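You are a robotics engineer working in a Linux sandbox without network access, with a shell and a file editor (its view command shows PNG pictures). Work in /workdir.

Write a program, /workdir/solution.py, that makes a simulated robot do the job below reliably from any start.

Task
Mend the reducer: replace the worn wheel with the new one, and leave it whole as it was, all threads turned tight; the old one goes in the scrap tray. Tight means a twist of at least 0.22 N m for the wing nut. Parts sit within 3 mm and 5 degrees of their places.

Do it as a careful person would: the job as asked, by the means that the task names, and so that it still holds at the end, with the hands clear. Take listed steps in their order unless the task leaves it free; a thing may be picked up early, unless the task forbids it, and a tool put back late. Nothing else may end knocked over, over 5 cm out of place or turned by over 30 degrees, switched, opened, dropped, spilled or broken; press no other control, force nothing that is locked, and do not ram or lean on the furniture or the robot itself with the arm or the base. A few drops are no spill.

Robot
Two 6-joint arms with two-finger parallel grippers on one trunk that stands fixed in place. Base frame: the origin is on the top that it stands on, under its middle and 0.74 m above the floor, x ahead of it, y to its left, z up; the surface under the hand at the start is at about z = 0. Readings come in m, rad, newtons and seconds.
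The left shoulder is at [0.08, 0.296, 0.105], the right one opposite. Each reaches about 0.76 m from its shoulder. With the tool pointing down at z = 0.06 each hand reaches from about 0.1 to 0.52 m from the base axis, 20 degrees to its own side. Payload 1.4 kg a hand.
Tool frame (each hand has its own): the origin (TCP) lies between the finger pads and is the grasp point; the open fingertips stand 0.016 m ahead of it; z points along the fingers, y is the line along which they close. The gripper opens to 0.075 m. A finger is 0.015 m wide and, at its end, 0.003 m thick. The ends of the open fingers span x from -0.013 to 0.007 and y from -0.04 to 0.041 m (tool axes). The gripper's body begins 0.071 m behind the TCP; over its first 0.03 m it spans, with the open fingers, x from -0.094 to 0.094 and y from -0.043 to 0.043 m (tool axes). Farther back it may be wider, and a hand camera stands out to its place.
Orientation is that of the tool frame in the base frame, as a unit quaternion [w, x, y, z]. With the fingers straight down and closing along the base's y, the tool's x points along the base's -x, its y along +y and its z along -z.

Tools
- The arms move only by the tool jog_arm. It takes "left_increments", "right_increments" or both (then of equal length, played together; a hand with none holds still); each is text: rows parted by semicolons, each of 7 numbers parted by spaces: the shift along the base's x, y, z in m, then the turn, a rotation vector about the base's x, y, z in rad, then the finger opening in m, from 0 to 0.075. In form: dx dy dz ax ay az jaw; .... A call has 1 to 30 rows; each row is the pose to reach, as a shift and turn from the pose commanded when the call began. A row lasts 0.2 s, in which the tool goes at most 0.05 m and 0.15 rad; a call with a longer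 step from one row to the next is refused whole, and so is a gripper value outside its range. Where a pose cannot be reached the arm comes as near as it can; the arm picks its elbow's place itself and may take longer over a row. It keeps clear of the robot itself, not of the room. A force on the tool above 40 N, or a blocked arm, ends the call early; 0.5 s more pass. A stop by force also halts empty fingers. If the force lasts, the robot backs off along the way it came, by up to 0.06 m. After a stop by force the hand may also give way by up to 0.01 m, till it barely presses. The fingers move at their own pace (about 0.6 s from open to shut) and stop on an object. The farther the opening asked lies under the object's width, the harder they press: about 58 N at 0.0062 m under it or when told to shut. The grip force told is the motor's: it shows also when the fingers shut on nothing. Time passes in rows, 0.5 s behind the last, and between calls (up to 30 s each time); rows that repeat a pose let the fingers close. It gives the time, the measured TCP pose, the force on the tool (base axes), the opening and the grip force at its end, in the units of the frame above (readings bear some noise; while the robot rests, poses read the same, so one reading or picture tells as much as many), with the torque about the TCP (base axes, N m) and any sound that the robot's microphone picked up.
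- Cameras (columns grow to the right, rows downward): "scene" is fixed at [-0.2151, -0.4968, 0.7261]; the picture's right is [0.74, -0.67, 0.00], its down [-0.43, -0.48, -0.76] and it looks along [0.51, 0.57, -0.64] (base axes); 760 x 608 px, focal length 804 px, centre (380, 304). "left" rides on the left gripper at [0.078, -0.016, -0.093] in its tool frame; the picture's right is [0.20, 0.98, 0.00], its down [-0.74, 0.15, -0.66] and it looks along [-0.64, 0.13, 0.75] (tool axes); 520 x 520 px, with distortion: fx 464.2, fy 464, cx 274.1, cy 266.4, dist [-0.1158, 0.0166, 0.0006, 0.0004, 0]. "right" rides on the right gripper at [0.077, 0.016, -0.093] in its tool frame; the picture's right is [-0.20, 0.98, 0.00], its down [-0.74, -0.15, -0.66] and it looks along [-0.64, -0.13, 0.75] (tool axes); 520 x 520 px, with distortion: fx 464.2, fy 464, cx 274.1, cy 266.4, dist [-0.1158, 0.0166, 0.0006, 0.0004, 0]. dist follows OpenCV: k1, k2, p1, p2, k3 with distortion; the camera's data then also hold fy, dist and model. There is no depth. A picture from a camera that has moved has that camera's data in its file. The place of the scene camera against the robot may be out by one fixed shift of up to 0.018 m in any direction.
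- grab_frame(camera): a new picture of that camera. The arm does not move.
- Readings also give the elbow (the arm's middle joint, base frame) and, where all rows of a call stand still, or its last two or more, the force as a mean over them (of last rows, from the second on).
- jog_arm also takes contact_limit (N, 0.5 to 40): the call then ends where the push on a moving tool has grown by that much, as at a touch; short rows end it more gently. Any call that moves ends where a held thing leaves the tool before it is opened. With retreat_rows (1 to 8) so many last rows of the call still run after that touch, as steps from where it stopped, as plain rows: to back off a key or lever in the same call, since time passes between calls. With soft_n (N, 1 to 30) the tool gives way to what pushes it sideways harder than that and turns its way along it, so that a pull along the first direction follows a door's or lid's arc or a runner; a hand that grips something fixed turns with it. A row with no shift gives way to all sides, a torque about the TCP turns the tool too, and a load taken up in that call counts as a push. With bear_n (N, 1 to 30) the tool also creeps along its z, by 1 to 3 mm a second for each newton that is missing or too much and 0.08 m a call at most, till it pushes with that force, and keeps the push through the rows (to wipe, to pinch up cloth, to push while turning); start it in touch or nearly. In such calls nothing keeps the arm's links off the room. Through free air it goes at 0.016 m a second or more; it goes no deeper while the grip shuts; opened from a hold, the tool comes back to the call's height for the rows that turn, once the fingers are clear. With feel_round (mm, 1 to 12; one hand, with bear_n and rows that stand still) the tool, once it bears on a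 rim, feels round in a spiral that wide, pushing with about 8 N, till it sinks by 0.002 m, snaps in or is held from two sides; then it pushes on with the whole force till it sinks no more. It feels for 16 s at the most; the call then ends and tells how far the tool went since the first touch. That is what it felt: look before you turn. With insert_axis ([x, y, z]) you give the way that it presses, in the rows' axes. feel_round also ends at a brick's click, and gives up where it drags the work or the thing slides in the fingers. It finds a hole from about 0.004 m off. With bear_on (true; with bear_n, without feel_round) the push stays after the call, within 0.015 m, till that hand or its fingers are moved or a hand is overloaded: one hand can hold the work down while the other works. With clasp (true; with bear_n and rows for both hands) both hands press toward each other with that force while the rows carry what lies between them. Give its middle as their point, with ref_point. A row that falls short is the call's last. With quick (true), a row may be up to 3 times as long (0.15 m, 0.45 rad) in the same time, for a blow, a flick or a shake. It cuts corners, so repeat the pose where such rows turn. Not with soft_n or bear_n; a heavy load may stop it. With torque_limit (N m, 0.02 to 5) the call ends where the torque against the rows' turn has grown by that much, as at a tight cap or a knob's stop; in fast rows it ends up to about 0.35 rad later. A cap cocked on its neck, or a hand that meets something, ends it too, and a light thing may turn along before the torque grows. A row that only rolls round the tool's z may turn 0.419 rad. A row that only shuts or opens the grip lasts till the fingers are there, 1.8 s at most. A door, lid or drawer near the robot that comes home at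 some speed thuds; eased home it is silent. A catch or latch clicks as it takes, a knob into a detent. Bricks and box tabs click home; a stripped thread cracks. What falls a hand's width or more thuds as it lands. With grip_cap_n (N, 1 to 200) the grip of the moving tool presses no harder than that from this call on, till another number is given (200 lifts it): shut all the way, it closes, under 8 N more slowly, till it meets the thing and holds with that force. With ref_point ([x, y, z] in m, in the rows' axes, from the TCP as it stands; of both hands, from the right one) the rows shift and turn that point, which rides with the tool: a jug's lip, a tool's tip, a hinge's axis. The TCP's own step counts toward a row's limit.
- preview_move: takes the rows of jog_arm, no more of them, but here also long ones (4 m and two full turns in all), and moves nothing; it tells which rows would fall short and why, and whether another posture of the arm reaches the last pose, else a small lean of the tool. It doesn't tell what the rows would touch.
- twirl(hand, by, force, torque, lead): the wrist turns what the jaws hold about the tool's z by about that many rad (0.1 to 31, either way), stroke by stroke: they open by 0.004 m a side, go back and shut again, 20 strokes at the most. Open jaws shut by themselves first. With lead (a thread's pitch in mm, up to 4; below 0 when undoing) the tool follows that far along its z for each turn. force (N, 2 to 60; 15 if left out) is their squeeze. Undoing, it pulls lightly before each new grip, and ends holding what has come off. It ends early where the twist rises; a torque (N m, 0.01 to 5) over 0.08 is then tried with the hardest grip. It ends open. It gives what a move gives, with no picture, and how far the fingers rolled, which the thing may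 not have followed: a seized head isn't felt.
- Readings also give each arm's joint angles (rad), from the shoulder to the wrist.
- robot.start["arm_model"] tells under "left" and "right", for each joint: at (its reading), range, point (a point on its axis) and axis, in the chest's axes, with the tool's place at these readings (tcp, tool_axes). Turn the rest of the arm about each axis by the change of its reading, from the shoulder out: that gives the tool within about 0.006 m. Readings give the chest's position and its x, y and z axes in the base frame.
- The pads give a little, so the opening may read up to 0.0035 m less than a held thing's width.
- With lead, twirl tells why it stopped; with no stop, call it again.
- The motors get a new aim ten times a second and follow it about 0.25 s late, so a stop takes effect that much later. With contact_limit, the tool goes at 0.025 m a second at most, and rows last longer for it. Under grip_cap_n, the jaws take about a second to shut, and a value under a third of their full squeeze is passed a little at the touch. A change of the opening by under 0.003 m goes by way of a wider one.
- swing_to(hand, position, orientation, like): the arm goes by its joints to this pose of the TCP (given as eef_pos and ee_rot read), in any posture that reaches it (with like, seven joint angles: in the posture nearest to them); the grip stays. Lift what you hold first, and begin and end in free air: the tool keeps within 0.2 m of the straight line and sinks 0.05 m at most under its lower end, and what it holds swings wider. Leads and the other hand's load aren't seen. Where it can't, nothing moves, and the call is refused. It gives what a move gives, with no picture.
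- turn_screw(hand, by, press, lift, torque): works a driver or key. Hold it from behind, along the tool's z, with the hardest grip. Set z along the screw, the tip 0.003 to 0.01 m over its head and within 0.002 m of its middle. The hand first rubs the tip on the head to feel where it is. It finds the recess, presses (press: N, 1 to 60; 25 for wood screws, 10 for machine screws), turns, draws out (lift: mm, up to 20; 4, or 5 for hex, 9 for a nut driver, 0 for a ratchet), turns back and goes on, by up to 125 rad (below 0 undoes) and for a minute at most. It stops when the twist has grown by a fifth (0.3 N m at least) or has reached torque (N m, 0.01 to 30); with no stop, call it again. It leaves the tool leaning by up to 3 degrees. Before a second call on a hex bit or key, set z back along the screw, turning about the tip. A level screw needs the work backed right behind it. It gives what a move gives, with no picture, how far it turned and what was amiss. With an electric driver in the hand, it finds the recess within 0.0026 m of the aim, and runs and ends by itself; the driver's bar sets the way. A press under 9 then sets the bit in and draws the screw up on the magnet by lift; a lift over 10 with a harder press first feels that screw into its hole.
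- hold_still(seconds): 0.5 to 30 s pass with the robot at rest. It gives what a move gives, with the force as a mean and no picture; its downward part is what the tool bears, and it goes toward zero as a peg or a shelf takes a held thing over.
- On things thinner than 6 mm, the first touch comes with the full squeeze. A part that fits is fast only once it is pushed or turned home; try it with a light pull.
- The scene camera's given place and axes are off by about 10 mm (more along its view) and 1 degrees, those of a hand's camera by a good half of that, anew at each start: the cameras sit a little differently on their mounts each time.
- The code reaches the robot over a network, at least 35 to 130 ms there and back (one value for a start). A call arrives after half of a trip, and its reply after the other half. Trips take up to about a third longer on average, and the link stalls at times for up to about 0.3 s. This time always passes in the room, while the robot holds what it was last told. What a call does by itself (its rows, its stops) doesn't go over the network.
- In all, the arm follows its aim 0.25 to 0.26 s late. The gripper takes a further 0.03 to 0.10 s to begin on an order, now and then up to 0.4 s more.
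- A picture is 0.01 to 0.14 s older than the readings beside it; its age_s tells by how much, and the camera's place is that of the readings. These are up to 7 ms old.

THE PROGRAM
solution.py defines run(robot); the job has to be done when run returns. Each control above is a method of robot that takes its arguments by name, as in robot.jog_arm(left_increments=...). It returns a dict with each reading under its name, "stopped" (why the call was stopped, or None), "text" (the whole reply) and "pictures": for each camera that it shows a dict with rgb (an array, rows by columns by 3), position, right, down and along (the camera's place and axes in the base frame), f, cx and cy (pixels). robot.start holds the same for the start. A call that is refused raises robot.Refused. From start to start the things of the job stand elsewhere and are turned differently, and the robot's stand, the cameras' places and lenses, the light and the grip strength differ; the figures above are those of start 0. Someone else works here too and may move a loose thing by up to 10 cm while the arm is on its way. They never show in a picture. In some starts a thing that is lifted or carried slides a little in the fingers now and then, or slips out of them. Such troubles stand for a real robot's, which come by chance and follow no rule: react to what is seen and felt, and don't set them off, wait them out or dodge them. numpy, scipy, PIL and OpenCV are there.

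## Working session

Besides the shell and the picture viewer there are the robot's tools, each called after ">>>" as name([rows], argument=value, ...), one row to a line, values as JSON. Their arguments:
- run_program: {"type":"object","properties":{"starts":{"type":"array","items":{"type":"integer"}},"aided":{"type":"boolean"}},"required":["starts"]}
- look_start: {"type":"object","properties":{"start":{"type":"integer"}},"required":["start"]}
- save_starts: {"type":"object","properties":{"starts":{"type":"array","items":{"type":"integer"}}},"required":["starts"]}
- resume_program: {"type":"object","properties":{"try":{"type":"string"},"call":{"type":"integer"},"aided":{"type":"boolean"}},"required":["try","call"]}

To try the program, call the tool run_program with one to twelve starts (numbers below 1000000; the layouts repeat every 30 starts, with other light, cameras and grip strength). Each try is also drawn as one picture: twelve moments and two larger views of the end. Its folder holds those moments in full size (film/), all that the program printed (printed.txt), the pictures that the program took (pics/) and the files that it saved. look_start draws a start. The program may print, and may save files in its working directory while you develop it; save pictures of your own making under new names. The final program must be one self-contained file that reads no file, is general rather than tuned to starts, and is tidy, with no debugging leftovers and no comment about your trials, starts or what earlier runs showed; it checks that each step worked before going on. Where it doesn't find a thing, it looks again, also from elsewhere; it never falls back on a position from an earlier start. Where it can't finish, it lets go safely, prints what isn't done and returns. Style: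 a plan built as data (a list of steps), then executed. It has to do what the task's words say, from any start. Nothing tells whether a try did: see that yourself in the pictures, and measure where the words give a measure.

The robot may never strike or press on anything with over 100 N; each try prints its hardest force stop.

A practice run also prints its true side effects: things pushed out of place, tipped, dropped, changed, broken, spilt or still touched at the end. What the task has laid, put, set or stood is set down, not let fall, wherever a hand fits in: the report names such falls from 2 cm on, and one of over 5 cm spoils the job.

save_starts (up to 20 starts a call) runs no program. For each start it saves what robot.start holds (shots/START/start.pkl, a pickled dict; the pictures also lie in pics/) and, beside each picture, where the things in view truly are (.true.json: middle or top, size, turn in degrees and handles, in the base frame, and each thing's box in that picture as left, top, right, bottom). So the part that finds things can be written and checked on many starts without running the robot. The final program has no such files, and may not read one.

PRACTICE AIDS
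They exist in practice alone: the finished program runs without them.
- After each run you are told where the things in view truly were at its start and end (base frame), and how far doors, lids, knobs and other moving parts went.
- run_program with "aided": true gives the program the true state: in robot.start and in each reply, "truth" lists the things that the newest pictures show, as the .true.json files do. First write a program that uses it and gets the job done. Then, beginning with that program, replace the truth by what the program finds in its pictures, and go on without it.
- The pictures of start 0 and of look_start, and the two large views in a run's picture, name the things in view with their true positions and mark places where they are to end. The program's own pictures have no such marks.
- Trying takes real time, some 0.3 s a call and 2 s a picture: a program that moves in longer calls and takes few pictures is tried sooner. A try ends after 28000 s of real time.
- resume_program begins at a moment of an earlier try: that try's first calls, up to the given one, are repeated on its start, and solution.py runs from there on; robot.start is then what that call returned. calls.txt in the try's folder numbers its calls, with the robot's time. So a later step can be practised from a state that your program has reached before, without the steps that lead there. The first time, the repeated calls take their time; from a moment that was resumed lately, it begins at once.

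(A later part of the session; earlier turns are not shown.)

```bash
cd /workdir && cat src/d_chain.py src/e_arm.py
```

```text
# ---------------------------------------------------------------- the arms

JOINTS = [0, 1, 3, 4, 5, 6]


class Chain:
    """The kinematics of one arm, as the robot tells them."""

    def __init__(self, start, side):
        model = start["arm_model"][side]
        chest = np.array(start["chest position"])
        self.at = np.array(model["at"])[JOINTS]
        self.range = np.array(model["range"])[JOINTS]
        self.points = 1000 * (np.array(model["point"])[JOINTS] + chest)
        self.axes = unit(np.array(model["axis"])[JOINTS])
        axes = Rotation.from_matrix(np.transpose(model["tool_axes"])).as_matrix()
        self.tool = pose(1000 * (model["tcp"] + chest), axes)

    def forward(self, q):
        """The tool's pose, and a point and the direction of each joint's axis."""
        T, points, axes = np.eye(4), [], []
        for point, axis, angle in zip(self.points, self.axes, q - self.at):
            points.append(apply(T, point))
            axes.append(T[:3, :3] @ axis)
            R = rot(axis * angle)
            T = T @ pose(point - R @ point, R)
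        return T @ self.tool, np.array(points), np.array(axes)

    def solve(self, T, q):
        """Joint angles near q that bring the tool to T, or None."""
        q = np.array(q, float)
        scale = np.r_[np.full(3, 0.003), np.ones(3)]
        for _ in range(25):
            tool, points, axes = self.forward(q)
            error = gap(T, tool) * scale
            if np.abs(error).max() < 1e-5:
                return q
            J = (np.c_[np.cross(axes, tool[:3, 3] - points), axes] * scale).T
            step = np.linalg.solve(J.T @ J + 1e-5 * np.eye(6), J.T @ error)
            q += step / max(1, np.abs(step).max() / 0.5)
        return None


METRES = np.array([1e-3, 1e-3, 1e-3, 1, 1, 1, 1e-3])
STIFFNESS = 1e3 * np.array([120, 120, 120, 15, 15, 10])         # N mm per radian
FRICTION = 1e-3 * np.array([5.5, 10, 10, 6.5, 7, 6.5])          # how far each joint trails its aim
PLAY = DEG * np.array([0.15, 0.04, 0.02, 0.04, 0.03, 0.04])     # how far each link trails its motor
PLAY_SPREAD = DEG * np.array([0.12, 0.07, 0.07, 0.1, 0.1, 0.1])
ERROR_SPREAD = np.r_[DEG * np.array([1, 0.7, 1, 3, 3, 4]), 16, 16, 5, DEG * np.array([0.6, 1.2, 4]), PLAY_SPREAD]
SLIDE = [6, 7, 11]      # the errors that look the same as a shift and a turn of the reducer


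def hand_pose(x, y, z, yaw):
    """The tool pointing down, its camera looking along `yaw`."""
    return pose([x, y, z], rz(yaw) @ DOWN)


class Arm:
    """One arm.  It learns from pictures where its tool truly is (`at`).  `errors` holds the
    offsets of its joints, a shift and turn of the whole arm about `pivot`, and the joints' play."""

    def __init__(self, robot, side):
        self.robot, self.side = robot, side
        self.chain = Chain(robot.start, side)
        self.foot = self.chain.points[0, :2]
        self.pivot, self.calibrated = upright(*self.foot), False
        self.errors, self.doubt = np.zeros(18), np.diag(ERROR_SPREAD ** 2)
        self.q = self.chain.at
        self.note(robot.start)
        self.mount = inv(self.read) @ Shot(robot.start["pictures"][side]).camera
        self.aim, self.jaw = self.read, min(self.width, 75)
        self.droop, self.learning, self.load, self.free = np.zeros(6), 0.6, np.zeros(3), True

    def note(self, reply):
        """Take in the readings of a reply."""
        def reading(name):
            return np.array(reply[f"{self.side}_{name}"], float)
        self.read = pose(1000 * reading("eef_pos"), Rotation.from_quat(np.roll(reading("ee_rot"), -1)).as_matrix())
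        self.width, self.twist = 1000 * float(reading("grip_width")), reading("moment")[2]
        told = reading("joint angles")[JOINTS]
        q = self.chain.solve(self.read, told)
        q = told if q is None else q
        moved, self.q = q - self.q, q
        kept = np.r_[np.ones(12), 0.95 * np.exp(-np.abs(moved) / 0.015)]
        self.errors = kept * self.errors - np.r_[np.zeros(12), (1 - kept[12:]) * PLAY * np.tanh(moved / 0.004)]
        drift = np.r_[np.full(6, (0.03 * DEG) ** 2 * norm(moved[:5])), np.zeros(6)]
        self.doubt = self.doubt * np.outer(kept, kept) + np.diag(np.r_[drift, (1 - kept[12:] ** 2) * PLAY_SPREAD ** 2])

    def frame(self, errors):
        return nudged(self.pivot, errors[6:12]) @ inv(self.pivot)

    def tool(self, errors):
        return self.frame(errors) @ self.chain.forward(self.q + errors[:6] + errors[12:])[0]

    @property
    def at(self):
        return self.tool(self.errors)

    def distance(self, T):
        return norm(T[:2, 3] - self.foot)

    def bearing(self, T):
        return angle_of(T[:2, 3] - self.foot)

    def joints_for(self, T):
        """The readings at which the tool is truly at T, or None if it is out of reach."""
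        first, last, bearing = self.chain.axes[0, 2], self.chain.axes[5, 2], self.bearing(T)
        guess = [first * bearing, 0.2, 1.7, 1.2, 1.57, last * wrap(yaw_of(T) - bearing)]
        q = self.chain.solve(inv(self.frame(self.errors)) @ T, guess)
        if q is None:
            return None
        q = q - self.errors[:6] - self.errors[12:]
        return q if np.all((q > self.chain.range[:, 0] + 0.03) & (q < self.chain.range[:, 1] - 0.03)) else None

    def leaning(self, T):
        """Pose T, leaning outward as far as it takes to bring it within reach."""
        axis = np.r_[heading(self.bearing(T) - np.pi / 2), 0]
        leans = (nudged(T, np.r_[0, 0, 0, lean * axis]) for lean in np.arange(0, 0.6, 0.03))
        return next((L for L in leans if self.joints_for(L) is not None), T)

    def rows(self, aims):
        """The argument of jog_arm for a list of commanded poses, each with its opening."""
        rows, turn = [], np.zeros(3)
        for aim, jaw in aims:
            step = gap(aim, self.aim)
            turn = min(step[3:], step[3:] - 2 * np.pi * unit(step[3:]), key=lambda way: norm(way - turn))
            rows.append(" ".join(f"{value:.6f}" for value in np.r_[step[:3], turn, jaw] * METRES))
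        return {f"{self.side}_increments": "; ".join(rows)}

    def barred(self, path, jaw):
        """The indices of those joint waypoints at which the arm would meet the robot."""
        text = self.robot.preview_move(**self.rows([(self.chain.forward(q)[0], jaw) for q in path]))["text"]
        short = re.search(r"fall short: rows? ([\d, ]+)", text)
        return [int(row) - 1 for row in re.findall(r"\d+", short.group(1))] if short else []

    def send(self, aims, **options):
        """Play commanded poses; tells whether the robot took all of them."""
        reply = self.robot.jog_arm(**self.rows(aims), **options)
        self.note(reply)
        self.aim, self.jaw = aims[-1]
        whole = not reply["stopped"] and "out of reach" not in reply["text"]
        if not whole:
            self.aim, self.learning = self.chain.forward(self.q + self.sag(self.q))[0], 0.7
        if reply["stopped"]:
            raise Trouble(f"the {self.side} arm was stopped: {reply['stopped']}")
        return whole

    def sag(self, q):
        """How far each joint hangs behind its aim under the arm's weight and the force that it exerts."""
        tool, points, axes = self.chain.forward(q)
        return self.droop + np.cross(axes, tool[:3, 3] - points) @ self.load / STIFFNESS

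    def drive(self, path, pace=35.0, free=True, quick=False):
        """Follow joint waypoints at `pace` mm a row, aiming past each by what friction holds back.
        A plain number is a new opening; at the path's start it also eases the arm's pressure.
        free: the hand touches nothing."""
        start = self.chain.solve(self.aim, self.q)
        aim, jaw, before, q, aims = self.q if start is None else start, self.jaw, self.q, self.q, []
        wind = np.clip(aim - q - self.sag(q), -FRICTION, FRICTION)
        excess = (aim - q - self.sag(q) - wind) * (free and self.free)
        for goal in path:
            if np.isscalar(goal):
                if not aims:
                    aim, wind = q + self.sag(q), np.zeros(6)
                aims += [(self.chain.forward(aim)[0], opening) for opening in (jaw, goal)]
                jaw = goal
                continue
            wind += (FRICTION * np.sign(goal - q) - wind) * (1 - np.exp(-np.abs(goal - q) / 0.004))
            excess *= np.exp(-np.abs(goal - q) / 0.03)
            end = np.clip(goal + self.sag(goal) + wind + excess, *(self.chain.range + [0.013, -0.013]).T)
            way = [self.chain.forward(between)[0] for between in np.linspace(aim, end, 5)]
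            steps = np.array([gap(b, a) for a, b in zip(way, way[1:])])
            count = 4 * max(norm(steps[:, :3]).max() / pace, norm(steps[:, 3:]).max() / (0.42 if quick else 0.14))
            aims += [(self.chain.forward(between)[0], jaw) for between in np.linspace(aim, end, int(count) + 2)[1:]]
            aim, before, q = end, q, goal
        self.free = False
        if all([self.send(aims[k:k + 30], quick=quick) for k in range(0, len(aims), 30)]) and free:
            moved = self.q - before
            sure = 1 - np.exp(-(moved / 0.01) ** 2)
            self.droop += self.learning * sure * (aim - self.q - FRICTION * np.sign(moved) - self.sag(self.q))
            self.learning, self.free = max(0.2, self.learning * (1 - 0.35 * sure[1:3].mean())), True

    def go(self, *poses, within=None, **options):
        """Take the tool through these true poses; with `within`, correct it till it is that near the last."""
        path = [T if np.isscalar(T) else self.joints_for(T) for T in poses]
        if any(q is None for q in path):
            raise Trouble(f"the {self.side} arm cannot reach a pose")
        self.drive(path, **options)
        if within:
            for attempt in range(8):
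                if self.miss(poses[-1]) < within * (1 + 0.1 * attempt):
                    return
                self.go(poses[-1])
            if self.miss(poses[-1]) > within + 2:
                raise Trouble(f"the {self.side} hand does not get to its place")

    def miss(self, T):
        error = gap(T, self.at)
        return max(norm(error[:2]), 0.6 * abs(error[2]), 50 * norm(error[3:]))

    def snap(self):
        """A picture from the hand's camera, with the fingers marked."""
        shot = Shot(self.robot.grab_frame(camera=self.side)["pictures"][self.side])
        shot.camera = self.at @ self.mount
        for body in finger_shape(self.width).bodies:
            shot.cover(apply(inv(self.mount), body), 3)
        shot.clear[465:] = 0
        return shot

    def find_mount(self):
        """Measure where the camera sits on the hand, from the fingers at three openings."""
        views, told = [], self.mount
        for jaw in (30, 55, 75):
            self.go(jaw)
            shot, shape = self.snap(), finger_shape(self.width)
            shot.clear[:465] = 1
            views.append((shot, shape))
        guesses = [raised(inv(told), depth) for depth in np.arange(-16, 17, 2.0)]
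        fits = []
        for _, k, shift in slide(shot, [traced(shot, shape, T)[1:] for T in guesses], 64)[:3]:
            seen = nudged(guesses[k], np.r_[shift * guesses[k][2, 3] / shot.K[0, 0], 0, 0, 0, 0])
            fits.append(Fit(lambda x: [(*view, inv(nudged(told, x)), ()) for view in views],
                            [5, 5, 5] + [0.3 * DEG] * 3, (12, 8, 5, 3, 2, 2), gap(inv(seen), told)))
        best = max(fits, key=lambda fit: fit.score)
        if best.score > 0.6:
            self.mount = nudged(told, best.x)
        return best.score > 0.6

    def sight(self, shot, shape, T, others, slip=0.3, search=0):
        """Correct the arm's errors by a picture of a shape that stands at T, give or take `slip`.
        search: how many pixels off it may show.  Tells whether it was seen."""
        def seen(errors):
            return inv(self.tool(errors) @ self.mount) @ T

        def sights(x):
            return [(shot, shape, expected @ nudged(np.eye(4), root @ x) @ inv(centre), others)]
        centre, doubt = pose([0, 0, 55]), self.doubt.copy()
        doubt[SLIDE, SLIDE] += np.square([slip, slip, slip / 80])
        expected = seen(self.errors) @ centre
        J = np.transpose([gap(inv(expected) @ seen(self.errors + 1e-5 * e) @ centre, np.eye(4)) / 1e-5
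                          for e in np.eye(18)])
        floor = np.diag(np.r_[0.08, 0.08, 0.15, np.full(3, 0.08 * DEG)] ** 2)
        root = np.linalg.cholesky(4 * J @ doubt @ J.T + 9 * floor)
        if search:
            guesses = [raised(seen(self.errors), depth) @ upright(0, 0, 0, turn * DEG)
                       for turn in range(-15, 16, 3) for depth in (-14, 0, 14)]
            starts = [gap(inv(expected) @ swung(shot, guesses[k], centre[:3, 3], shift) @ centre, np.eye(4))
                      for _, k, shift in slide(shot, [traced(shot, shape, G, others)[1:] for G in guesses], search)[:3]]
            fit = max((Fit(sights, np.ones(6), (12, 8, 6, 4, 3, 2, 2), np.linalg.solve(root, start))
                       for start in starts), key=lambda fit: fit.score)
        else:
            fit = Fit(sights, np.ones(6))
        if fit.score < 0.6 or fit.count < (60 if search else 12):
            return False
        noise = root @ np.linalg.inv(fit.information / 2 + 1e-3 * np.eye(6)) @ root.T + floor
        gain = doubt @ J.T @ np.linalg.inv(J @ doubt @ J.T + noise)
        measured, prior = expected @ nudged(np.eye(4), root @ fit.x), self.errors
        for _ in range(4):
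            left = gap(inv(seen(self.errors) @ centre) @ measured, np.eye(4))
            self.errors = prior + gain @ (left + J @ (self.errors - prior))
        doubt = (np.eye(18) - gain @ J) @ doubt
        self.doubt, shot.camera = (doubt + doubt.T) / 2, self.at @ self.mount
        return True

    def shed_slide(self):
        """Drop the errors that a move of the reducer explains; gives that move."""
        before = self.frame(self.errors)
        self.errors[SLIDE] = 0
        return self.frame(self.errors) @ inv(before)
```

```bash
cd /workdir && cat src/f_things.py src/g_bench.py
```

```text
# ---------------------------------------------------------------- what is on the table

YAWS = np.arange(36) * 10 * DEG
PITCH = 1.0             # of the studs' thread


class Thing:
    """Something that stands on the table or rides on a `carrier`: the reducer, the tray or a hand.
    It looks the same after a turn by `period`; radius and height are those of its bulk."""

    def __init__(self, name, shape, radius, height, period, colour):
        self.name, self.shape, self.radius, self.height = name, shape, radius, height
        self.period, self.colour = period, colour
        self.carrier = self.local = None

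    @property
    def at(self):
        """Its pose, or None while it has not been found."""
        base = self.carrier.at if self.carrier else np.eye(4)
        return None if base is None or self.local is None else base @ self.local

    def put(self, T, carrier=None):
        self.carrier, self.local = carrier, inv(carrier.at) @ T if carrier else T

    def turns(self):
        """Turns to try when looking for it."""
        count = int(self.period * self.radius / 6 + 0.5)
        return np.arange(-count, count + 1) * self.period / (2 * count + 1)


class Part(Thing):
    """A part that slides on the shaft or a stud.

    width, opening: of the fingers when they hold it and when they let it go
    hold, grips:    the TCP's height over its foot, and the hand's possible yaws against its own
    seat:           its place in the reducer
    peg, rest:      the heights of its foot where it meets the shaft or stud, and where it stops sliding
    """

    def __init__(self, *look, width, opening, hold, grips, weight, seat, peg, rest):
        super().__init__(*look)
        self.width, self.opening, self.hold, self.grips, self.weight = width, opening, hold, grips, weight
        self.seat, self.peg, self.rest = seat, peg, rest

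    def grip_pose(self, T, yaw):
        return hand_pose(*T[:3, 3] + self.hold * UP, yaw)


def wing_nut(name, stud):
    return Part(name, nut_shape(), 18, 22, np.pi, "steel", width=12.7, opening=44, hold=16.3, grips=YAWS[::18],
                weight=0.2, seat=upright(*stud, 58), peg=71, rest=64)


def side_cover():
    return Part("cover", cover_shape(), 64, 12, np.pi / 2, "blue", width=37.2, opening=56, hold=26.5,
                grips=YAWS[::9] + np.pi / 4, weight=2.5, seat=upright(0, 0, 48), peg=90, rest=48)


def spacer():
    return Part("spacer", spacer_shape(), 11, 12, 0, "steel", width=20.9, opening=38, hold=16.3, grips=YAWS,
                weight=0.2, seat=upright(0, 0, 50), peg=90, rest=50)


def wheel(name, root, crest):
    return Part(name, wheel_shape(root, crest), 31, 17, 12 * DEG, "gold", width=29.3, opening=37, hold=33.5,
                grips=YAWS, weight=4, seat=upright(0, 0, 18), peg=90, rest=18)


def trunk():
    thing = Thing("trunk", Shape().post(52, 0, 48).post(42, 48, 95), 52, 95, 0, None)
    thing.put(np.eye(4))
    return thing


class Table:
    """A map of the table: the cells that have been `viewed`, and those in which its `bare` top showed."""

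    CELL = 4

    def __init__(self):
        self.places = np.mgrid[-80:640:self.CELL, -720:720:self.CELL, 0:1][..., 0].transpose(1, 2, 0).astype(float)
        self.viewed, self.bare = np.zeros((2, *self.places.shape[:2]), bool)
        self.slope = np.zeros(self.bare.shape, np.float32)

    def showing(self, shot, mask):
        """The cells that fall on a mask in a picture."""
        pixels = shot.pixels(self.places)
        return shot.shows(pixels) & (sample(mask, pixels) > 0)

    def note(self, shot, things):
        """Enter a picture.  Whatever hides a wide part of the table's back, and is none of
        the things, is taken to lean back steeply, as the leaflet on its stand does."""
        self.viewed |= self.showing(shot, shot.clear)
        self.bare |= self.showing(shot, cv2.erode(shot.mask("green"), disc(2)))
        self.slope[:] = 0
        hidden = ~self.bare & (np.cumsum(self.bare[::-1], 0)[::-1] < 4) & (self.heights(things, 16) == 0)
        hidden = cv2.morphologyEx(hidden * cv2.dilate(np.uint8(self.viewed), disc(3)), cv2.MORPH_OPEN, disc(12))
        self.slope = 2 * self.CELL * np.cumsum(cv2.dilate(hidden, np.ones((1, 17))), 0, np.float32)

    def cells(self, points):
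        index = np.round((points[..., :2] - self.places[0, 0, :2]) / self.CELL).astype(np.int32)
        return tuple(np.clip(index, 0, np.subtract(self.bare.shape, 1)).T)

    def heights(self, things, margin):
        """How high the slope and the things reach in each cell, each made wider by `margin`."""
        heights = self.slope.copy()
        bodies = [apply(thing.at, body) for thing in things for body in thing.shape.bodies]
        for body in sorted(bodies, key=lambda body: body[:, 2].max()):
            hull = cv2.convexHull(np.column_stack(self.cells(body)[::-1]).astype(np.int32))
            cv2.fillConvexPoly(heights, hull, body[:, 2].max())
        return cv2.dilate(heights, disc(round(margin / self.CELL)))

    def room(self, clear):
        """How far each cell is from the nearest one that is not clear."""
        return self.CELL * cv2.distanceTransform(np.uint8(clear), cv2.DIST_L2, 5)

    def free_places(self, radius, things, arms, near, count=5):
        """Places for a part that all these arms reach; those with most room, and near a point, first."""
        room = self.room(self.bare & (self.heights(things, 0) == 0))
        merit = np.minimum(room, max(radius + 35, 70)) - 0.1 * norm(self.places[..., :2] - near)
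        usable = (room > radius + 10) & (self.places[..., 0] > 90)
        for arm in arms:
            distance = norm(self.places[..., :2] - arm.foot)
            usable &= (distance > 180) & (distance < 395)
            merit -= 0.15 * np.maximum(distance - 300, 0)
        for _ in range(count):
            if usable.any():
                place = self.places[usable][np.argmax(merit[usable])]
                usable &= norm(self.places - place) > 30
                yield upright(*place)


# ---------------------------------------------------------------- looking and moving about

SEEN = 0.5              # the least score of a fit that is believed
REACH = 405             # how far from its foot an arm works with ease


class Bench:
    """Knows the arms and the things, finds the things and moves the hands between them.
    `main` is the arm that works on the reducer, `arm` the one in use."""

    def __init__(self, robot):
        self.robot, self.table = robot, Table()
        self.arms = [Arm(robot, side) for side in ("left", "right")]
        self.main = self.arm = None
        self.open_shape, self.closed_shape = housing_shape(), closed_shape()
        self.reducer = Thing("reducer", self.closed_shape, 64, 58, np.pi / 2, "blue")
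        self.tray = Thing("scrap tray", tray_shape(), 88, 35, np.pi, "red")
        self.nuts = [wing_nut("first wing nut", STUDS[0]), wing_nut("second wing nut", STUDS[1])]
        self.cover, self.spacer = side_cover(), spacer()
        self.worn, self.new = wheel("worn wheel", 1.16, 0.39), wheel("new wheel", 1.89, 0.95)
        self.parts = [*self.nuts, self.cover, self.spacer, self.worn, self.new]
        self.things = [trunk(), self.reducer, self.tray, *self.parts]
        for part in self.parts[:-1]:
            part.carrier, part.local = self.reducer, part.seat
        self.scene_error = np.zeros(3)

    @property
    def held(self):
        return next((part for part in self.parts if part.carrier in self.arms), None)

    def besides(self, *things):
        """All other things whose places are known."""
        return [thing for thing in self.things if thing not in things and thing.at is not None]

    def put(self, thing, T, carrier=None):
        thing.put(T, carrier)
        self.reducer.shape = self.closed_shape if self.seated(self.cover) else self.open_shape

    def seated(self, part):
        return part.carrier is self.reducer and part.local[2, 3] < part.rest + 1.5

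    # moving

    def travel(self, goal, jaw=None, within=None):
        """Go up, round the arm's foot over everything in the way, and down to the goal."""
        arm, part = self.arm, self.held
        points = hand_points(max(jaw or 0, arm.width))
        if part:
            points = np.vstack([points, apply(part.local, np.vstack([ring(r, -8) for r in np.linspace(0, part.radius + 5, 5)]))])
        ends = np.array([(arm.distance(T), arm.bearing(T), wrap(yaw_of(T) - arm.bearing(T)), T[2, 3])
                         for T in (arm.at, goal)])
        out, around, roll, _ = np.abs(ends[1] - ends[0])
        count = int(max(np.hypot(out, around * ends[:, 0].max()) / 30, roll / 0.27)) + 2
        way = [hand_pose(*arm.foot + r * heading(a), z, a + w) for r, a, w, z in np.linspace(*ends, count)]
        heights = np.maximum(self.table.heights(self.besides(part), 16), 35 if arm.calibrated else 115)
        needs = [max(T[2, 3], min(T[2, 3] + 10 - self.clearance(apply(T, points), heights), 165)) for T in way]
        tops = np.minimum(np.maximum.accumulate(needs), np.maximum.accumulate(needs[::-1])[::-1])
        way = [arm.leaning(raised(T, top - T[2, 3])) for T, top in zip(way, tops)]
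        arm.go(way[0], way[0] if jaw in (None, arm.jaw) else jaw, *way[1:], arm.leaning(goal),
               within=within, quick=not part)

    def clearance(self, points, heights):
        return np.min(points[:, 2] - heights[self.table.cells(points)])

    def withdraw(self, outward=0.25):
        """Bring the hand close to its own foot, high up, turned away from the middle by `outward`."""
        bearing = outward * np.sign(self.arm.foot[1])
        self.travel(hand_pose(*self.arm.foot + 175 * heading(bearing), 145, bearing), None if self.held else 75)

    def use(self, arm):
        if self.arm not in (None, arm):
            self.withdraw()
        self.arm = arm
        if self.main and not arm.calibrated:
            self.calibrate()

    def arm_for(self, T, favourite):
        """The arm for working at T: the favourite if it reaches, else the nearer one."""
        if favourite and favourite.distance(T) < REACH:
            return favourite
        return min(self.arms, key=lambda arm: arm.distance(T))

    # looking

    def view(self, middle, turn, above):
        """A picture of a place, from so far round it and with the TCP so far above it."""
        arm = self.arm
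        yaw = arm.bearing(middle) + turn
        away = middle[:2, 3] - (0.65 * above - 16) * heading(yaw) - arm.foot
        place = arm.foot + unit(away) * np.clip(norm(away), 150, 345 if arm.calibrated else 320)
        if norm(away) > 345:
            yaw = angle_of(middle[:2, 3] - place + 60 * heading(yaw))
        height = max(middle[2, 3] + above, 0 if arm.calibrated else 140)
        self.travel(hand_pose(*place, height, yaw), None if self.held else 75)
        return arm.snap()

    def in_front(self, shot, *things):
        """What may hide these things in a picture."""
        return [(other.shape, inv(shot.camera) @ other.at) for other in self.besides(*things)
                if other.carrier in self.arms or norm(other.at[:2, 3] - things[0].at[:2, 3]) < 170]

    def sight(self, shot, **options):
        """Bring the arm and the reducer into agreement by a picture; tells whether it was seen."""
        arm, reducer = self.arm, self.reducer
        others = self.in_front(shot, reducer, self.seated(self.cover) and self.cover) if arm.calibrated else ()
        seen = arm.sight(shot, reducer.shape, reducer.at, others, **options)
        if seen and arm is self.main:
            moved = arm.shed_slide() @ reducer.at
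            reducer.put(upright(*moved[:2, 3], 0, yaw_of(moved)))
            shot.camera = arm.at @ arm.mount
        return seen

    def align(self, shot):
        if not (self.sight(shot) or self.held is self.cover or self.sight(shot, slip=6, search=50)):
            raise Trouble("the reducer is not where it was")

    def calibrate(self):
        """Learn the errors of the arm in use from pictures of its fingers and of the reducer."""
        arm, seen = self.arm, 0
        for outward in (0.25, 0.8, -0.3):
            self.withdraw(outward)
            if arm.find_mount():
                break
        else:
            raise Trouble(f"the {arm.side} camera does not show its fingers")
        arm.pivot = self.reducer.at
        for turn, above in [(0, 85), (1.5, 65), (0.7, 55), (-0.8, 60), (-1.5, 70)]:
            shot = self.view(raised(self.reducer.at, 58), turn if arm is self.main else turn / 3, above)
            if self.sight(shot, search=30 if seen else 100):
                seen, arm.calibrated = seen + 1, True
                if arm is self.main:
                    self.orient(shot)
        if seen < 3:
            arm.errors, arm.doubt, arm.calibrated = np.zeros(18), np.diag(ERROR_SPREAD ** 2), False
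            raise Trouble(f"the {arm.side} camera does not show the reducer")

    def orient(self, shot):
        """Of the four ways in which the square reducer may stand, take the one that explains most."""
        whole = closed_shape()
        for nut in self.nuts:
            whole.add(nut.shape, nut.seat)
        ways = [turned(self.reducer.at, k * np.pi / 2) for k in range(4)]
        fits = [refined(shot, whole, T, (), [0.5] * 6, reaches=(3, 2)) for T in ways]
        merits = [(fit.score - 0.4) * fit.count - (10 if k else 0) for k, fit in enumerate(fits)]
        self.reducer.put(ways[np.argmax(merits)])

    def match(self, shot, thing, guesses, spread, reach):
        """The best fit of a thing in a picture, from guessed poses that may be `reach` pixels off."""
        others = self.in_front(shot, thing, thing is self.cover and self.seated(thing) and self.reducer)
        if not self.arm.calibrated:
            guesses = [raised(T, z) for T in guesses for z in range(-24, 25, 12)]
            others, spread = (), (10, 10, 12, 5, 5, 6)
        return max((refined(shot, thing.shape, T, others, spread, reaches=(8, 6, 4, 3, 2, 2)[thing.radius < 40:])
                    for T in likely_poses(shot, thing.shape, guesses, others, reach)), key=lambda fit: fit.score)

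    def places_for(self, thing, tried=()):
        """The places on the table at which a thing is worth looking for."""
        places = self.table.places[::2, ::2].reshape(-1, 3)
        places = places[(places[:, 0] > 10) & (np.min([norm(places[:, :2] - arm.foot) for arm in self.arms], 0) < 480)]
        for other in self.besides(thing, self.tray, self.held):
            if other.carrier is not thing:
                places = places[norm(places[:, :2] - other.at[:2, 3]) > other.radius]
        for place in tried:
            places = places[norm(places - place) > 100]
        return places

    def recognise(self, shot, thing):
        """Find a thing that stands on the table or in the tray, anywhere in a picture."""
        place, score = spot(shot, thing, self.places_for(thing))
        anchors = [thing.at, upright(*place, yaw_of(thing.at))] if score > 0.2 else [thing.at]
        fit = self.match(shot, thing, [turned(T, turn) for T in anchors for turn in thing.turns()],
                         (4, 4, 2.5, 0.4, 0.4, 5), 70)
        if fit.score < SEEN:
            thing.put(anchors[-1])
            return False
        if thing is self.reducer:
            thing.put(upright(*apply(fit.at, 55 * UP)[:2], 0, yaw_of(fit.at)))
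        else:
            thing.put(turned(level(fit.at), keyway_turn(shot, fit.at) if thing is self.new else 0), thing.carrier)
        return True

    def follow(self, shot, thing):
        """Measure anew a thing that stands about where it is thought to; tells whether it does."""
        fit = self.match(shot, thing, [thing.at], (3, 3, 1.5, 0.3, 0.3, 3), 20)
        if fit.score > SEEN:
            thing.put(level(fit.at), thing.carrier)
        return fit.score > SEEN

    def on_peg(self, shot, part):
        """Measure how high a part sits on its shaft or stud, and how it is turned; tells whether it does."""
        base = self.reducer.at @ upright(*part.seat[:2, 3], 0, yaw_of(inv(self.reducer.at) @ part.at))
        guesses = [turned(raised(base, z), turn)
                   for z in np.arange(part.seat[2, 3], min(part.rest + 22, part.peg), 2) for turn in part.turns()]
        fit = self.match(shot, part, guesses, (0.3, 0.3, 2, 0.3, 0.3, 5), 0)
        if fit.score > SEEN:
            self.put(part, upright(*base[:2, 3], fit.at[2, 3], yaw_of(fit.at)), self.reducer)
        return fit.score > SEEN

    def see(self, thing):
        """Look at the place of a thing, from other sides too if need be; tells whether it is there."""
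        for turn in (0, 0.6, -0.6, 0.2):
            before = thing.at
            shot = self.view(raised(thing.at, thing.height), turn, max(60, 1.3 * thing.radius))
            if self.arm.calibrated and not self.held:
                self.table.note(shot, self.besides())
            if self.recognise(shot, thing) and norm(thing.at[:2, 3] - before[:2, 3]) < 40:
                return True
        return False

    def vacant(self, T, radius):
        """Look whether the table is still empty round T."""
        shot = self.view(T, 0, 100)
        for thing in self.besides():
            for body in thing.shape.bodies:
                shot.cover(apply(inv(shot.camera) @ thing.at, body), 14)
        taken = self.table.showing(shot, shot.mask("steel")) & (norm(self.table.places - T[:3, 3]) < radius + 4)
        if taken.sum() > 5:
            self.table.bare &= cv2.dilate(np.uint8(taken), disc(10)) == 0
        return taken.sum() <= 5

    def sweep(self):
        """Pictures of the table all round the arm in use."""
        for outward in (1.1, 0.6, 0.1, -0.4, -0.9, -1.35):
            self.withdraw(outward)
            yield self.arm.snap()

    def clues(self, thing):
        """Places at which to look for a thing: its last, what the scene camera shows, what the hands' do."""
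        tried = []
        if thing.local is not None:
            yield thing.at[:3, 3]
        scene = Shot(self.robot.grab_frame(camera="scene")["pictures"]["scene"])
        scene.camera = pose(self.scene_error) @ scene.camera
        for _ in range(2):
            place, score = spot(scene, thing, self.places_for(thing, tried))
            if score > 0.12:
                tried.append(place)
                yield place
        for arm in sorted(self.arms, key=lambda arm: arm is not self.arm):
            self.use(arm)
            place, score = max((spot(shot, thing, self.places_for(thing)) for shot in self.sweep()), key=lambda s: s[1])
            if score > 0.15:
                yield place

    def find(self, thing, favourite=None):
        """Find a thing on the table, with the favourite arm if it reaches; tells whether it was found."""
        last, carrier = thing.at, thing.carrier
        for place in self.clues(thing):
            self.put(thing, upright(*place[:2], 0, 0 if last is None else yaw_of(last)))
            self.use(self.arm_for(thing.at, favourite or self.main))
            if self.see(thing):
                return True
        self.put(thing, last, carrier)
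        return False

    def inspect(self, part):
        """Look for a part on its shaft or stud; tells whether it is there."""
        self.use(self.main)
        for turn in (0, 0.7, -0.7):
            shot = self.view(raised(self.reducer.at @ part.seat, part.height), turn,
                             part.peg + 28 - part.seat[2, 3] - part.height)
            if not (self.sight(shot) or self.sight(shot, slip=6, search=50)):
                self.find(self.reducer)
            elif self.on_peg(shot, part):
                return True
        return False

    def locate(self, thing, favourite=None):
        """Find a thing wherever it is, looking first where it was last."""
        mounted = thing.carrier is self.reducer
        if not (mounted and self.inspect(thing) or self.find(thing, favourite)
                or thing in self.parts and thing.local is not None and self.inspect(thing)):
            raise Trouble(f"the {thing.name} is not to be seen")

    def find_reducer(self):
        self.main = None
        self.locate(self.reducer)
        self.main = self.arm_for(self.reducer.at, None)
        self.use(self.main)
        place, score = spot(Shot(self.robot.start["pictures"]["scene"]), self.reducer, self.places_for(self.reducer))
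        if score > 0.4 and norm(self.reducer.at[:3, 3] - place) < 80:
            self.scene_error = self.reducer.at[:3, 3] - place

    def map_table(self):
        self.use(self.main)
        for shot in self.sweep():
            self.sight(shot, search=20)
            self.table.note(shot, self.besides())
```

```bash
cd /workdir && cat src/h_job.py
```

```text
# ---------------------------------------------------------------- handling the parts

ROCKING = DEG * np.array([1.2, -1.2, 2.5, -2.5, 4.5, -4.5])
TIGHT = 0.55            # N m as read, of which the wrist's own friction makes about 0.1
WINDUP = 2.0            # N m per radian at most, once a nut bears on the cover

Leg = namedtuple("Leg", "cost grip goal carrier")


class Fitter(Bench):
    """Takes, carries, fits and screws the parts.  While a nut is gripped, `wrist` is the
    hand's yaw, which ranges over a half turn from `stroke`.  `home` is where the reducer stood,
    if it had to be moved."""

    stroke = wrist = home = None

    # choosing grips and ways

    def strain(self, arm, part, T, carrier):
        """For each of YAWS, how awkward it is for an arm to hold a part that stands at T."""
        strain, postures = np.full(len(YAWS), np.inf), {}
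        mounted = carrier is self.reducer
        if mounted and arm is not self.main:
            return strain
        heights = self.table.heights(self.besides(part), 6)
        for k, yaw in enumerate(YAWS):
            grip = part.grip_pose(T, yaw)
            q, points = arm.joints_for(grip), apply(grip, hand_points(part.opening + 8))
            if q is None or abs(q[5]) > arm.chain.range[5, 1] - 0.15:
                continue
            if arm.joints_for(raised(grip, part.peg + 3 - T[2, 3] if mounted else 32)) is None:
                continue
            if mounted or self.clearance(points, heights) > T[2, 3] - 4:
                strain[k], postures[k] = q[5] ** 2, q
        order = sorted(postures, key=lambda k: postures[k][5])
        if order and arm is self.arm:
            order = order[len(order) // 2:] + order[len(order) // 2::-1]
            above = arm.joints_for(arm.leaning(hand_pose(*T[:2, 3], 130, YAWS[order[0]])))
            approach = [] if above is None else [(arm.q + above) / 2, above]
            for row in arm.barred(approach + [postures[k] for k in order], part.opening + 8):
                if row >= len(approach):
                    strain[order[row - len(approach)]] = np.inf
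        return strain + 2 * (np.isinf(np.roll(strain, 1)) | np.isinf(np.roll(strain, -1)))

    def easiest(self, part, start, goals, carrier, before, after):
        """The easiest leg from a pose to one of the goals, given the strains at both ends."""
        def along(strain, T):
            return strain[np.round((yaw_of(T) + part.grips) / YAWS[1]).astype(int) % len(YAWS)]
        costs = np.array([along(before, start) + along(after, goal) for goal in goals])
        goal, grip = np.unravel_index(np.argmin(costs), costs.shape)
        return Leg(costs[goal, grip], part.grips[grip], goals[goal], carrier)

    def free_places(self, part, arms):
        return self.table.free_places(part.radius, self.besides(part), arms, self.reducer.at[:2, 3])

    def next_leg(self, part, goals, carrier):
        """How the arm in use brings a part to one of the goals, or else to a place on the table
        from which it can be brought there.  Without goals, any free place will do."""
        arm = self.arm
        here = self.strain(arm, part, part.at, part.carrier)
        ends = {other: self.strain(other, part, goals[0], carrier) for other in self.arms} if goals else {arm: None}
        if goals and (leg := self.easiest(part, part.at, goals, carrier, here, ends[arm])).cost < np.inf:
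            return leg
        for other in sorted(ends, key=lambda other: other is not arm):
            if np.isinf(here).all() or goals and np.isinf(ends[other]).all():
                continue
            for place in self.free_places(part, {arm, other}):
                down, up = (self.strain(one, part, place, None) if goals or one is arm else None for one in (arm, other))
                legs = [self.easiest(part, part.at, [turned(place, yaw)], None, here, down) for yaw in YAWS]
                costs = [leg.cost + (self.easiest(part, leg.goal, goals, carrier, up, ends[other]).cost if goals else 0)
                         for leg in legs]
                if min(costs) < np.inf:
                    return legs[np.argmin(costs)]
        return None

    # taking

    def check_mounted(self, part):
        if not self.inspect(part):
            raise Trouble(f"the {part.name} is not to be seen in the reducer")

    def grasp(self, part, grip):
        """Shut the fingers on a part, with the hand at yaw `grip` against it."""
        def target(above):
            return raised(part.grip_pose(part.at, yaw_of(part.at) + grip), above)
        arm, mounted = self.arm, part.carrier is self.reducer
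        self.travel(target(max(part.peg - part.at[2, 3] - 10, 25) if mounted else 25),
                    part.opening + (0 if mounted else 8), within=2)
        for above in (12, 0):
            shot = self.arm.snap()
            if mounted:
                self.align(shot)
            elif not self.follow(shot, part):
                raise Trouble(f"the {part.name} is not where it was")
            arm.go(target(above), pace=8, within=1.2 if above else 0.7)
        arm.go(part.width - 6.5, free=False)
        if abs(arm.width - part.width) > 2.5:
            raise Trouble(f"the fingers missed the {part.name}")

    def check_hold(self, shot):
        """Measure how the held part sits in the fingers; it may have slid or tipped."""
        arm, part = self.arm, self.held
        axes, pads = arm.at[:3, :3], arm.at @ pose([0, 0, 8])
        guesses = [pads @ pose([0, 0, slid], rot([0, tipped * DEG, 0])) @ inv(pads) @ part.at
                   for slid in (-3, 0, 3, 6, 9) for tipped in range(-20, 21, 5)]
        snug = refined(shot, part.shape, part.at, (), (0.7, 0.7, 0.7, 0.5, 0.7, 1.5), axes)
        loose = max((refined(shot, part.shape, T, (), (2, 1, 2, 1.5, 4, 3), axes, (6, 4, 3, 3, 2, 2))
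                     for T in likely_poses(shot, part.shape, guesses, (), 24, 4)), key=lambda fit: fit.score)
        fit = loose if loose.score > snug.score + 0.06 else snug
        if fit.score < 0.4 or abs(arm.width - part.width) > 2.5:
            raise Trouble(f"the {part.name} has slipped")
        part.put(fit.at, arm)

    def carrying(self, T):
        """The tool's pose that brings the held part to T."""
        return T @ inv(self.held.local)

    def feed(self, T, slack, floor=-np.inf):
        """Slide the held part along its peg to T, rocking it if it catches.
        Tells whether it came within `slack` of there, or of the height `floor` that stops it."""
        def arrived():
            return abs(self.held.at[2, 3] - max(T[2, 3], floor)) < slack
        self.arm.go(self.carrying(T), pace=4, free=False)
        for start, end in zip(np.r_[0, ROCKING], ROCKING):
            if arrived():
                break
            turns = np.linspace(start, end, int(abs(end - start) / (0.5 * DEG)) + 2)[1:]
            self.arm.go(*[self.carrying(turned(T, turn)) for turn in turns], free=False)
        return arrived()

    def draw_off(self):
        """Lift the held part straight off its peg."""
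        part = self.held
        base = upright(*(self.reducer.at @ part.seat)[:2, 3], 0, yaw_of(part.at))
        first = min(part.at[2, 3] + 8, part.peg + 3)
        for z in np.linspace(first, part.peg + 3, int((part.peg + 3 - first) / 12) + 2):
            if not self.feed(raised(base, z), 5):
                raise Trouble(f"the {part.name} does not come off")

    def take(self, part, grip):
        arm, mounted = self.arm, part.carrier is self.reducer
        self.grasp(part, grip)
        gripped = inv(self.reducer.at) @ arm.at
        self.put(part, part.at, arm)
        part.local[1, 3], arm.load = 0, part.weight * UP
        if mounted:
            self.draw_off()
        else:
            arm.go(raised(arm.at, 12), pace=5, free=False)
        shot = self.arm.snap()
        self.check_hold(shot)
        if mounted and part is self.worn:
            keyway = yaw_of(gripped @ part.local) + keyway_turn(shot, part.at)
            self.new.seat = upright(*part.seat[:3, 3], keyway)

    # putting

    def release(self, part):
        """Ease the pressure, open the fingers and lift them clear of a part."""
        self.arm.load = np.zeros(3)
        self.arm.go(part.opening, free=False)
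        self.arm.go(self.arm.leaning(raised(self.arm.at, 28)), pace=8)

    def let_go(self, carrier):
        part = self.held
        self.put(part, level(part.at), carrier)
        self.release(part)

    def set_down(self, goal, carrier):
        """Stand the held part on the table or in the tray."""
        arm, part = self.arm, self.held
        if carrier:
            if not self.see(carrier):
                raise Trouble(f"the {carrier.name} is not where it was")
            goal = pose(carrier.at[:3, 3] + 4 * UP, goal[:3, :3])
        self.travel(self.carrying(raised(goal, 12)), within=2.5)
        self.check_hold(self.arm.snap())
        for depth in (3, 6, 9, 12):
            arm.go(arm.leaning(self.carrying(raised(goal, -depth))), pace=4, free=False)
            if part.at[2, 3] > goal[2, 3] - depth + 2.3:
                break
        if abs(part.at[2, 3] - goal[2, 3]) > 8:
            raise Trouble(f"the {part.name} finds no footing")
        self.let_go(carrier)
        if not self.follow(self.arm.snap(), part) and not self.see(part):
            raise Trouble(f"the {part.name} does not stand where it was put")

    def slide_on(self, goal):
        """Thread the held part on its peg and lower it as far as it goes."""
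        def target(z, shift=(0, 0)):
            return self.reducer.at @ upright(*part.seat[:2, 3] + shift, z, yaw)
        arm, part, yaw = self.arm, self.held, yaw_of(inv(self.reducer.at) @ goal)
        self.travel(self.carrying(target(part.peg + 16)))
        for shift in ((0, 0), (0.9, 0.5), (-0.9, 0.5), (0, -1)):
            for within in (1.0, 0.5):
                shot = self.arm.snap()
                self.check_hold(shot)
                if lean_of(pose(R=DOWN) @ part.local) > 7 * DEG:
                    raise Trouble(f"the {part.name} has tipped in the fingers")
                self.align(shot)
                arm.go(self.carrying(target(part.peg + 3, shift)), within=within)
            heights = np.linspace(part.peg - 5, part.rest - 4, int((part.peg - part.rest - 2) / 7) + 2)
            if (all(self.feed(target(z), 4.2) for z in heights[:-1])
                    and self.feed(target(heights[-1]), 1.5, part.rest)):
                self.let_go(self.reducer)
                shot = self.arm.snap()
                self.align(shot)
                if not self.on_peg(shot, part):
                    self.check_mounted(part)
                return
            self.draw_off()
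        raise Trouble(f"the {part.name} does not go on")

    def move(self, part, goals=(), carrier=None):
        """Make one leg of a part's way to one of the goals."""
        self.locate(part, self.arm_for(goals[0], self.main) if goals else None)
        leg = self.next_leg(part, goals, carrier)
        other = next(arm for arm in self.arms if arm is not self.arm)
        if not leg and other.distance(part.at) < REACH + 30 and part.carrier is not self.reducer:
            self.use(other)
            leg = self.see(part) and self.next_leg(part, goals, carrier)
        if not leg:
            raise Trouble(f"no arm can move the {part.name}")
        if not leg.carrier and not self.vacant(leg.goal, part.radius):
            raise Trouble(f"the place for the {part.name} is taken")
        self.take(part, leg.grip)
        if leg.carrier is self.reducer:
            self.slide_on(leg.goal)
        else:
            self.set_down(leg.goal, leg.carrier)

    # screwing

    def stroke_for(self, nut):
        """The hand's least yaw in the easiest half turn that it can give a nut; None if it has no room."""
        strain = self.strain(self.main, nut, self.reducer.at @ nut.seat, self.reducer)
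        totals = sum(np.roll(strain, -k) for k in range(len(YAWS) // 2 + 1))
        return YAWS[np.argmin(totals)] if np.isfinite(totals).any() else None

    def grip_nut(self, nut):
        self.check_mounted(nut)
        self.stroke = self.stroke_for(nut)
        if self.stroke is None:
            raise Trouble(f"the hand has no room to turn the {nut.name}")
        self.wrist = self.stroke + (yaw_of(nut.at) - self.stroke) % np.pi
        self.grasp(nut, self.wrist - yaw_of(nut.at))

    def spin(self, nut, angle, press=0.0):
        """Turn a gripped nut counterclockwise by `angle`, with a new grip after each half turn."""
        def arc(turn, rise=0.0, sink=0.0):
            shares = np.linspace(0, 1, int(abs(turn) / 0.4) + 2)[1:]
            poses = [nut.grip_pose(raised(nut.at, s * rise - sink), self.wrist + s * turn) for s in shares]
            self.wrist += turn
            return poses

        def room():
            return np.clip(angle, self.stroke - self.wrist, self.stroke + np.pi - self.wrist)
        while abs(angle) > 0.02:
            regrip = [nut.opening, *arc(-np.sign(angle) * np.pi), nut.width - 6.5] if abs(room()) < 0.01 else []
            turn = room()
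            rise = np.clip(nut.local[2, 3] + PITCH * turn / (2 * np.pi), nut.seat[2, 3], nut.rest) - nut.local[2, 3]
            self.arm.go(*regrip, *arc(turn, rise, press), quick=True, free=False)
            nut.put(turned(raised(nut.at, rise), turn), self.reducer)
            angle -= turn
            if abs(self.arm.width - nut.width) > 3:
                raise Trouble(f"the fingers lost the {nut.name}")

    # sliding the reducer

    def roomier_place(self):
        """The nearest clear place for the reducer at which both nuts are farther from the arm's foot."""
        def nearest_nut(shift):
            return min(self.main.distance(pose(shift) @ nut.at) for nut in self.nuts)
        room = self.table.room(self.table.heights([trunk(), self.tray, self.new], 0) == 0)
        corners = apply(self.reducer.at, np.vstack(self.reducer.shape.bodies))
        shifts = [shift for shift in box(range(-90, 91, 5), range(-90, 91, 5), [0])
                  if nearest_nut(shift) > max(148, nearest_nut(0 * UP) + 8)]
        return self.reducer.at[:3, 3] + min(
            shifts, key=lambda shift: norm(shift) - 2 * min(25, room[self.table.cells(corners + shift)].min()))

    def slide_reducer(self, place):
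        """Slide the closed reducer to a place by the boss of its cover, bearing a part of its weight."""
        arm, reducer, cover = self.main, self.reducer, self.cover
        for _ in range(4):
            self.check_mounted(cover)
            way = place - reducer.at[:3, 3]
            if norm(way) < 2.5:
                return
            strain = self.strain(arm, cover, cover.at, reducer) + self.strain(arm, cover, pose(way) @ cover.at, reducer)
            self.grasp(cover, self.easiest(cover, cover.at, [cover.at], reducer, strain, strain).grip)
            grip, stood, aim, moved = arm.at, reducer.at, np.zeros(3), np.zeros(3)
            arm.load = 12 * UP + 14 * unit(way)
            while moved @ unit(way) < norm(way) + 2.5 and norm(aim - moved) < 30:
                left = way + 4 * unit(way) - moved
                aim += unit(left) * min(norm(left), 10)
                arm.go(pose(aim) @ grip, pace=3, free=False)
                moved = gap(arm.at, grip)[:3] * [1, 1, 0]
                reducer.put(pose(moved - 3 * unit(way)) @ stood)
            arm.load = np.zeros(3)
            arm.go(reducer.at @ inv(stood) @ grip, pace=8, free=False)
            self.release(cover)
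        raise Trouble("the reducer does not slide")

    # the steps

    def make_room(self):
        """If the hand would meet its own arm in turning a nut, slide the reducer outward."""
        for _ in range(3):
            self.check_mounted(self.cover)
            if all(self.stroke_for(nut) is not None for nut in self.nuts):
                return
            self.home = self.reducer.at[:3, 3] if self.home is None else self.home
            self.slide_reducer(self.roomier_place())

    def slide_back(self):
        if self.home is not None:
            self.slide_reducer(self.home)

    def lay_aside(self, part):
        if part.carrier is self.reducer:
            self.move(part)
        else:
            self.locate(part)

    def unscrew(self, nut):
        if nut.carrier is self.reducer:
            self.grip_nut(nut)
            turns = (nut.rest - nut.local[2, 3]) / PITCH + 0.6
            for _ in range(2):
                self.spin(nut, np.pi * turns)
                self.align(self.arm.snap())
            self.release(nut)
        self.lay_aside(nut)

    def scrap(self, part):
        self.locate(self.tray)
        for _ in range(3):
            self.move(part, [turned(raised(self.tray.at, 4), yaw) for yaw in YAWS], self.tray)
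            if part.carrier is self.tray and np.all(np.abs(part.local[:2, 3]) < (28, 43)):
                return
        raise Trouble(f"the {part.name} is not in the tray")

    def fit(self, part):
        for _ in range(4):
            turns = YAWS if part in self.nuts else [0]
            self.move(part, [turned(self.reducer.at @ part.seat, turn) for turn in turns], self.reducer)
            if self.seated(part):
                return
        raise Trouble(f"the {part.name} is not in its seat")

    def screw_tight(self, nut):
        """Run a nut down till it is nearly home, then turn on by small steps till it is tight."""
        self.grip_nut(nut)
        for _ in range(6):
            turns = (nut.local[2, 3] - nut.seat[2, 3]) / PITCH - 0.6
            if turns < 0.4:
                break
            self.spin(nut, -2 * np.pi * min(turns, 2), 1.5 * (nut.local[2, 3] > nut.rest - 1))
            counted, shot = nut.local, self.arm.snap()
            self.align(shot)
            if not self.on_peg(shot, nut) or nut.local[2, 3] < counted[2, 3] + 1:
                nut.local = counted
        else:
            raise Trouble(f"the {nut.name} does not take the thread")
        most = 0
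        for _ in range(70):
            self.spin(nut, -max((TIGHT - most) / WINDUP, 0.08))
            most = max(most, self.arm.twist)
            if most >= TIGHT:
                break
        self.release(nut)
        self.check_mounted(nut)
        if most < TIGHT or nut.local[2, 3] > nut.seat[2, 3] + 1.5:
            raise Trouble(f"the {nut.name} is not tight")

    def recover(self):
        """After a mishap: put down what is still held, and get the hand clear."""
        arm, part = self.arm, self.held
        if part:
            peg = self.reducer.at @ part.seat
            threaded = norm(part.at[:2, 3] - peg[:2, 3]) < 5 and part.at[2, 3] < part.peg - 2
            if abs(arm.width - part.width) > 4:
                near = norm(part.at[:2, 3] - peg[:2, 3]) < 15
                self.put(part, level(part.at), self.reducer if near else None)
            elif threaded:
                for z in np.arange(part.at[2, 3] - 4, part.rest - 8, -6):
                    if not self.feed(upright(*peg[:2, 3], z, yaw_of(part.at)), 4.2, part.rest):
                        break
                self.let_go(self.reducer)
            else:
                self.set_down(self.nearest_rest(part), None)
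        if arm:
            arm.load = np.zeros(3)
            arm.go(min(max(arm.jaw, arm.width + 8), 75), free=False)
            self.travel(hand_pose(*arm.at[:2, 3], max(arm.at[2, 3], 115), yaw_of(arm.at)))

    def give_up(self):
        self.recover()
        if self.arm:
            self.withdraw()

    def nearest_rest(self, part):
        """A free place at which the hand can put down the part that it holds."""
        for place in self.free_places(part, [self.arm]):
            strain = self.strain(self.arm, part, place, None)
            if np.isfinite(strain).any():
                return turned(place, YAWS[np.argmin(strain)] + yaw_of(part.at) - yaw_of(self.arm.at))
        raise Trouble(f"there is no room for the {part.name}")
```

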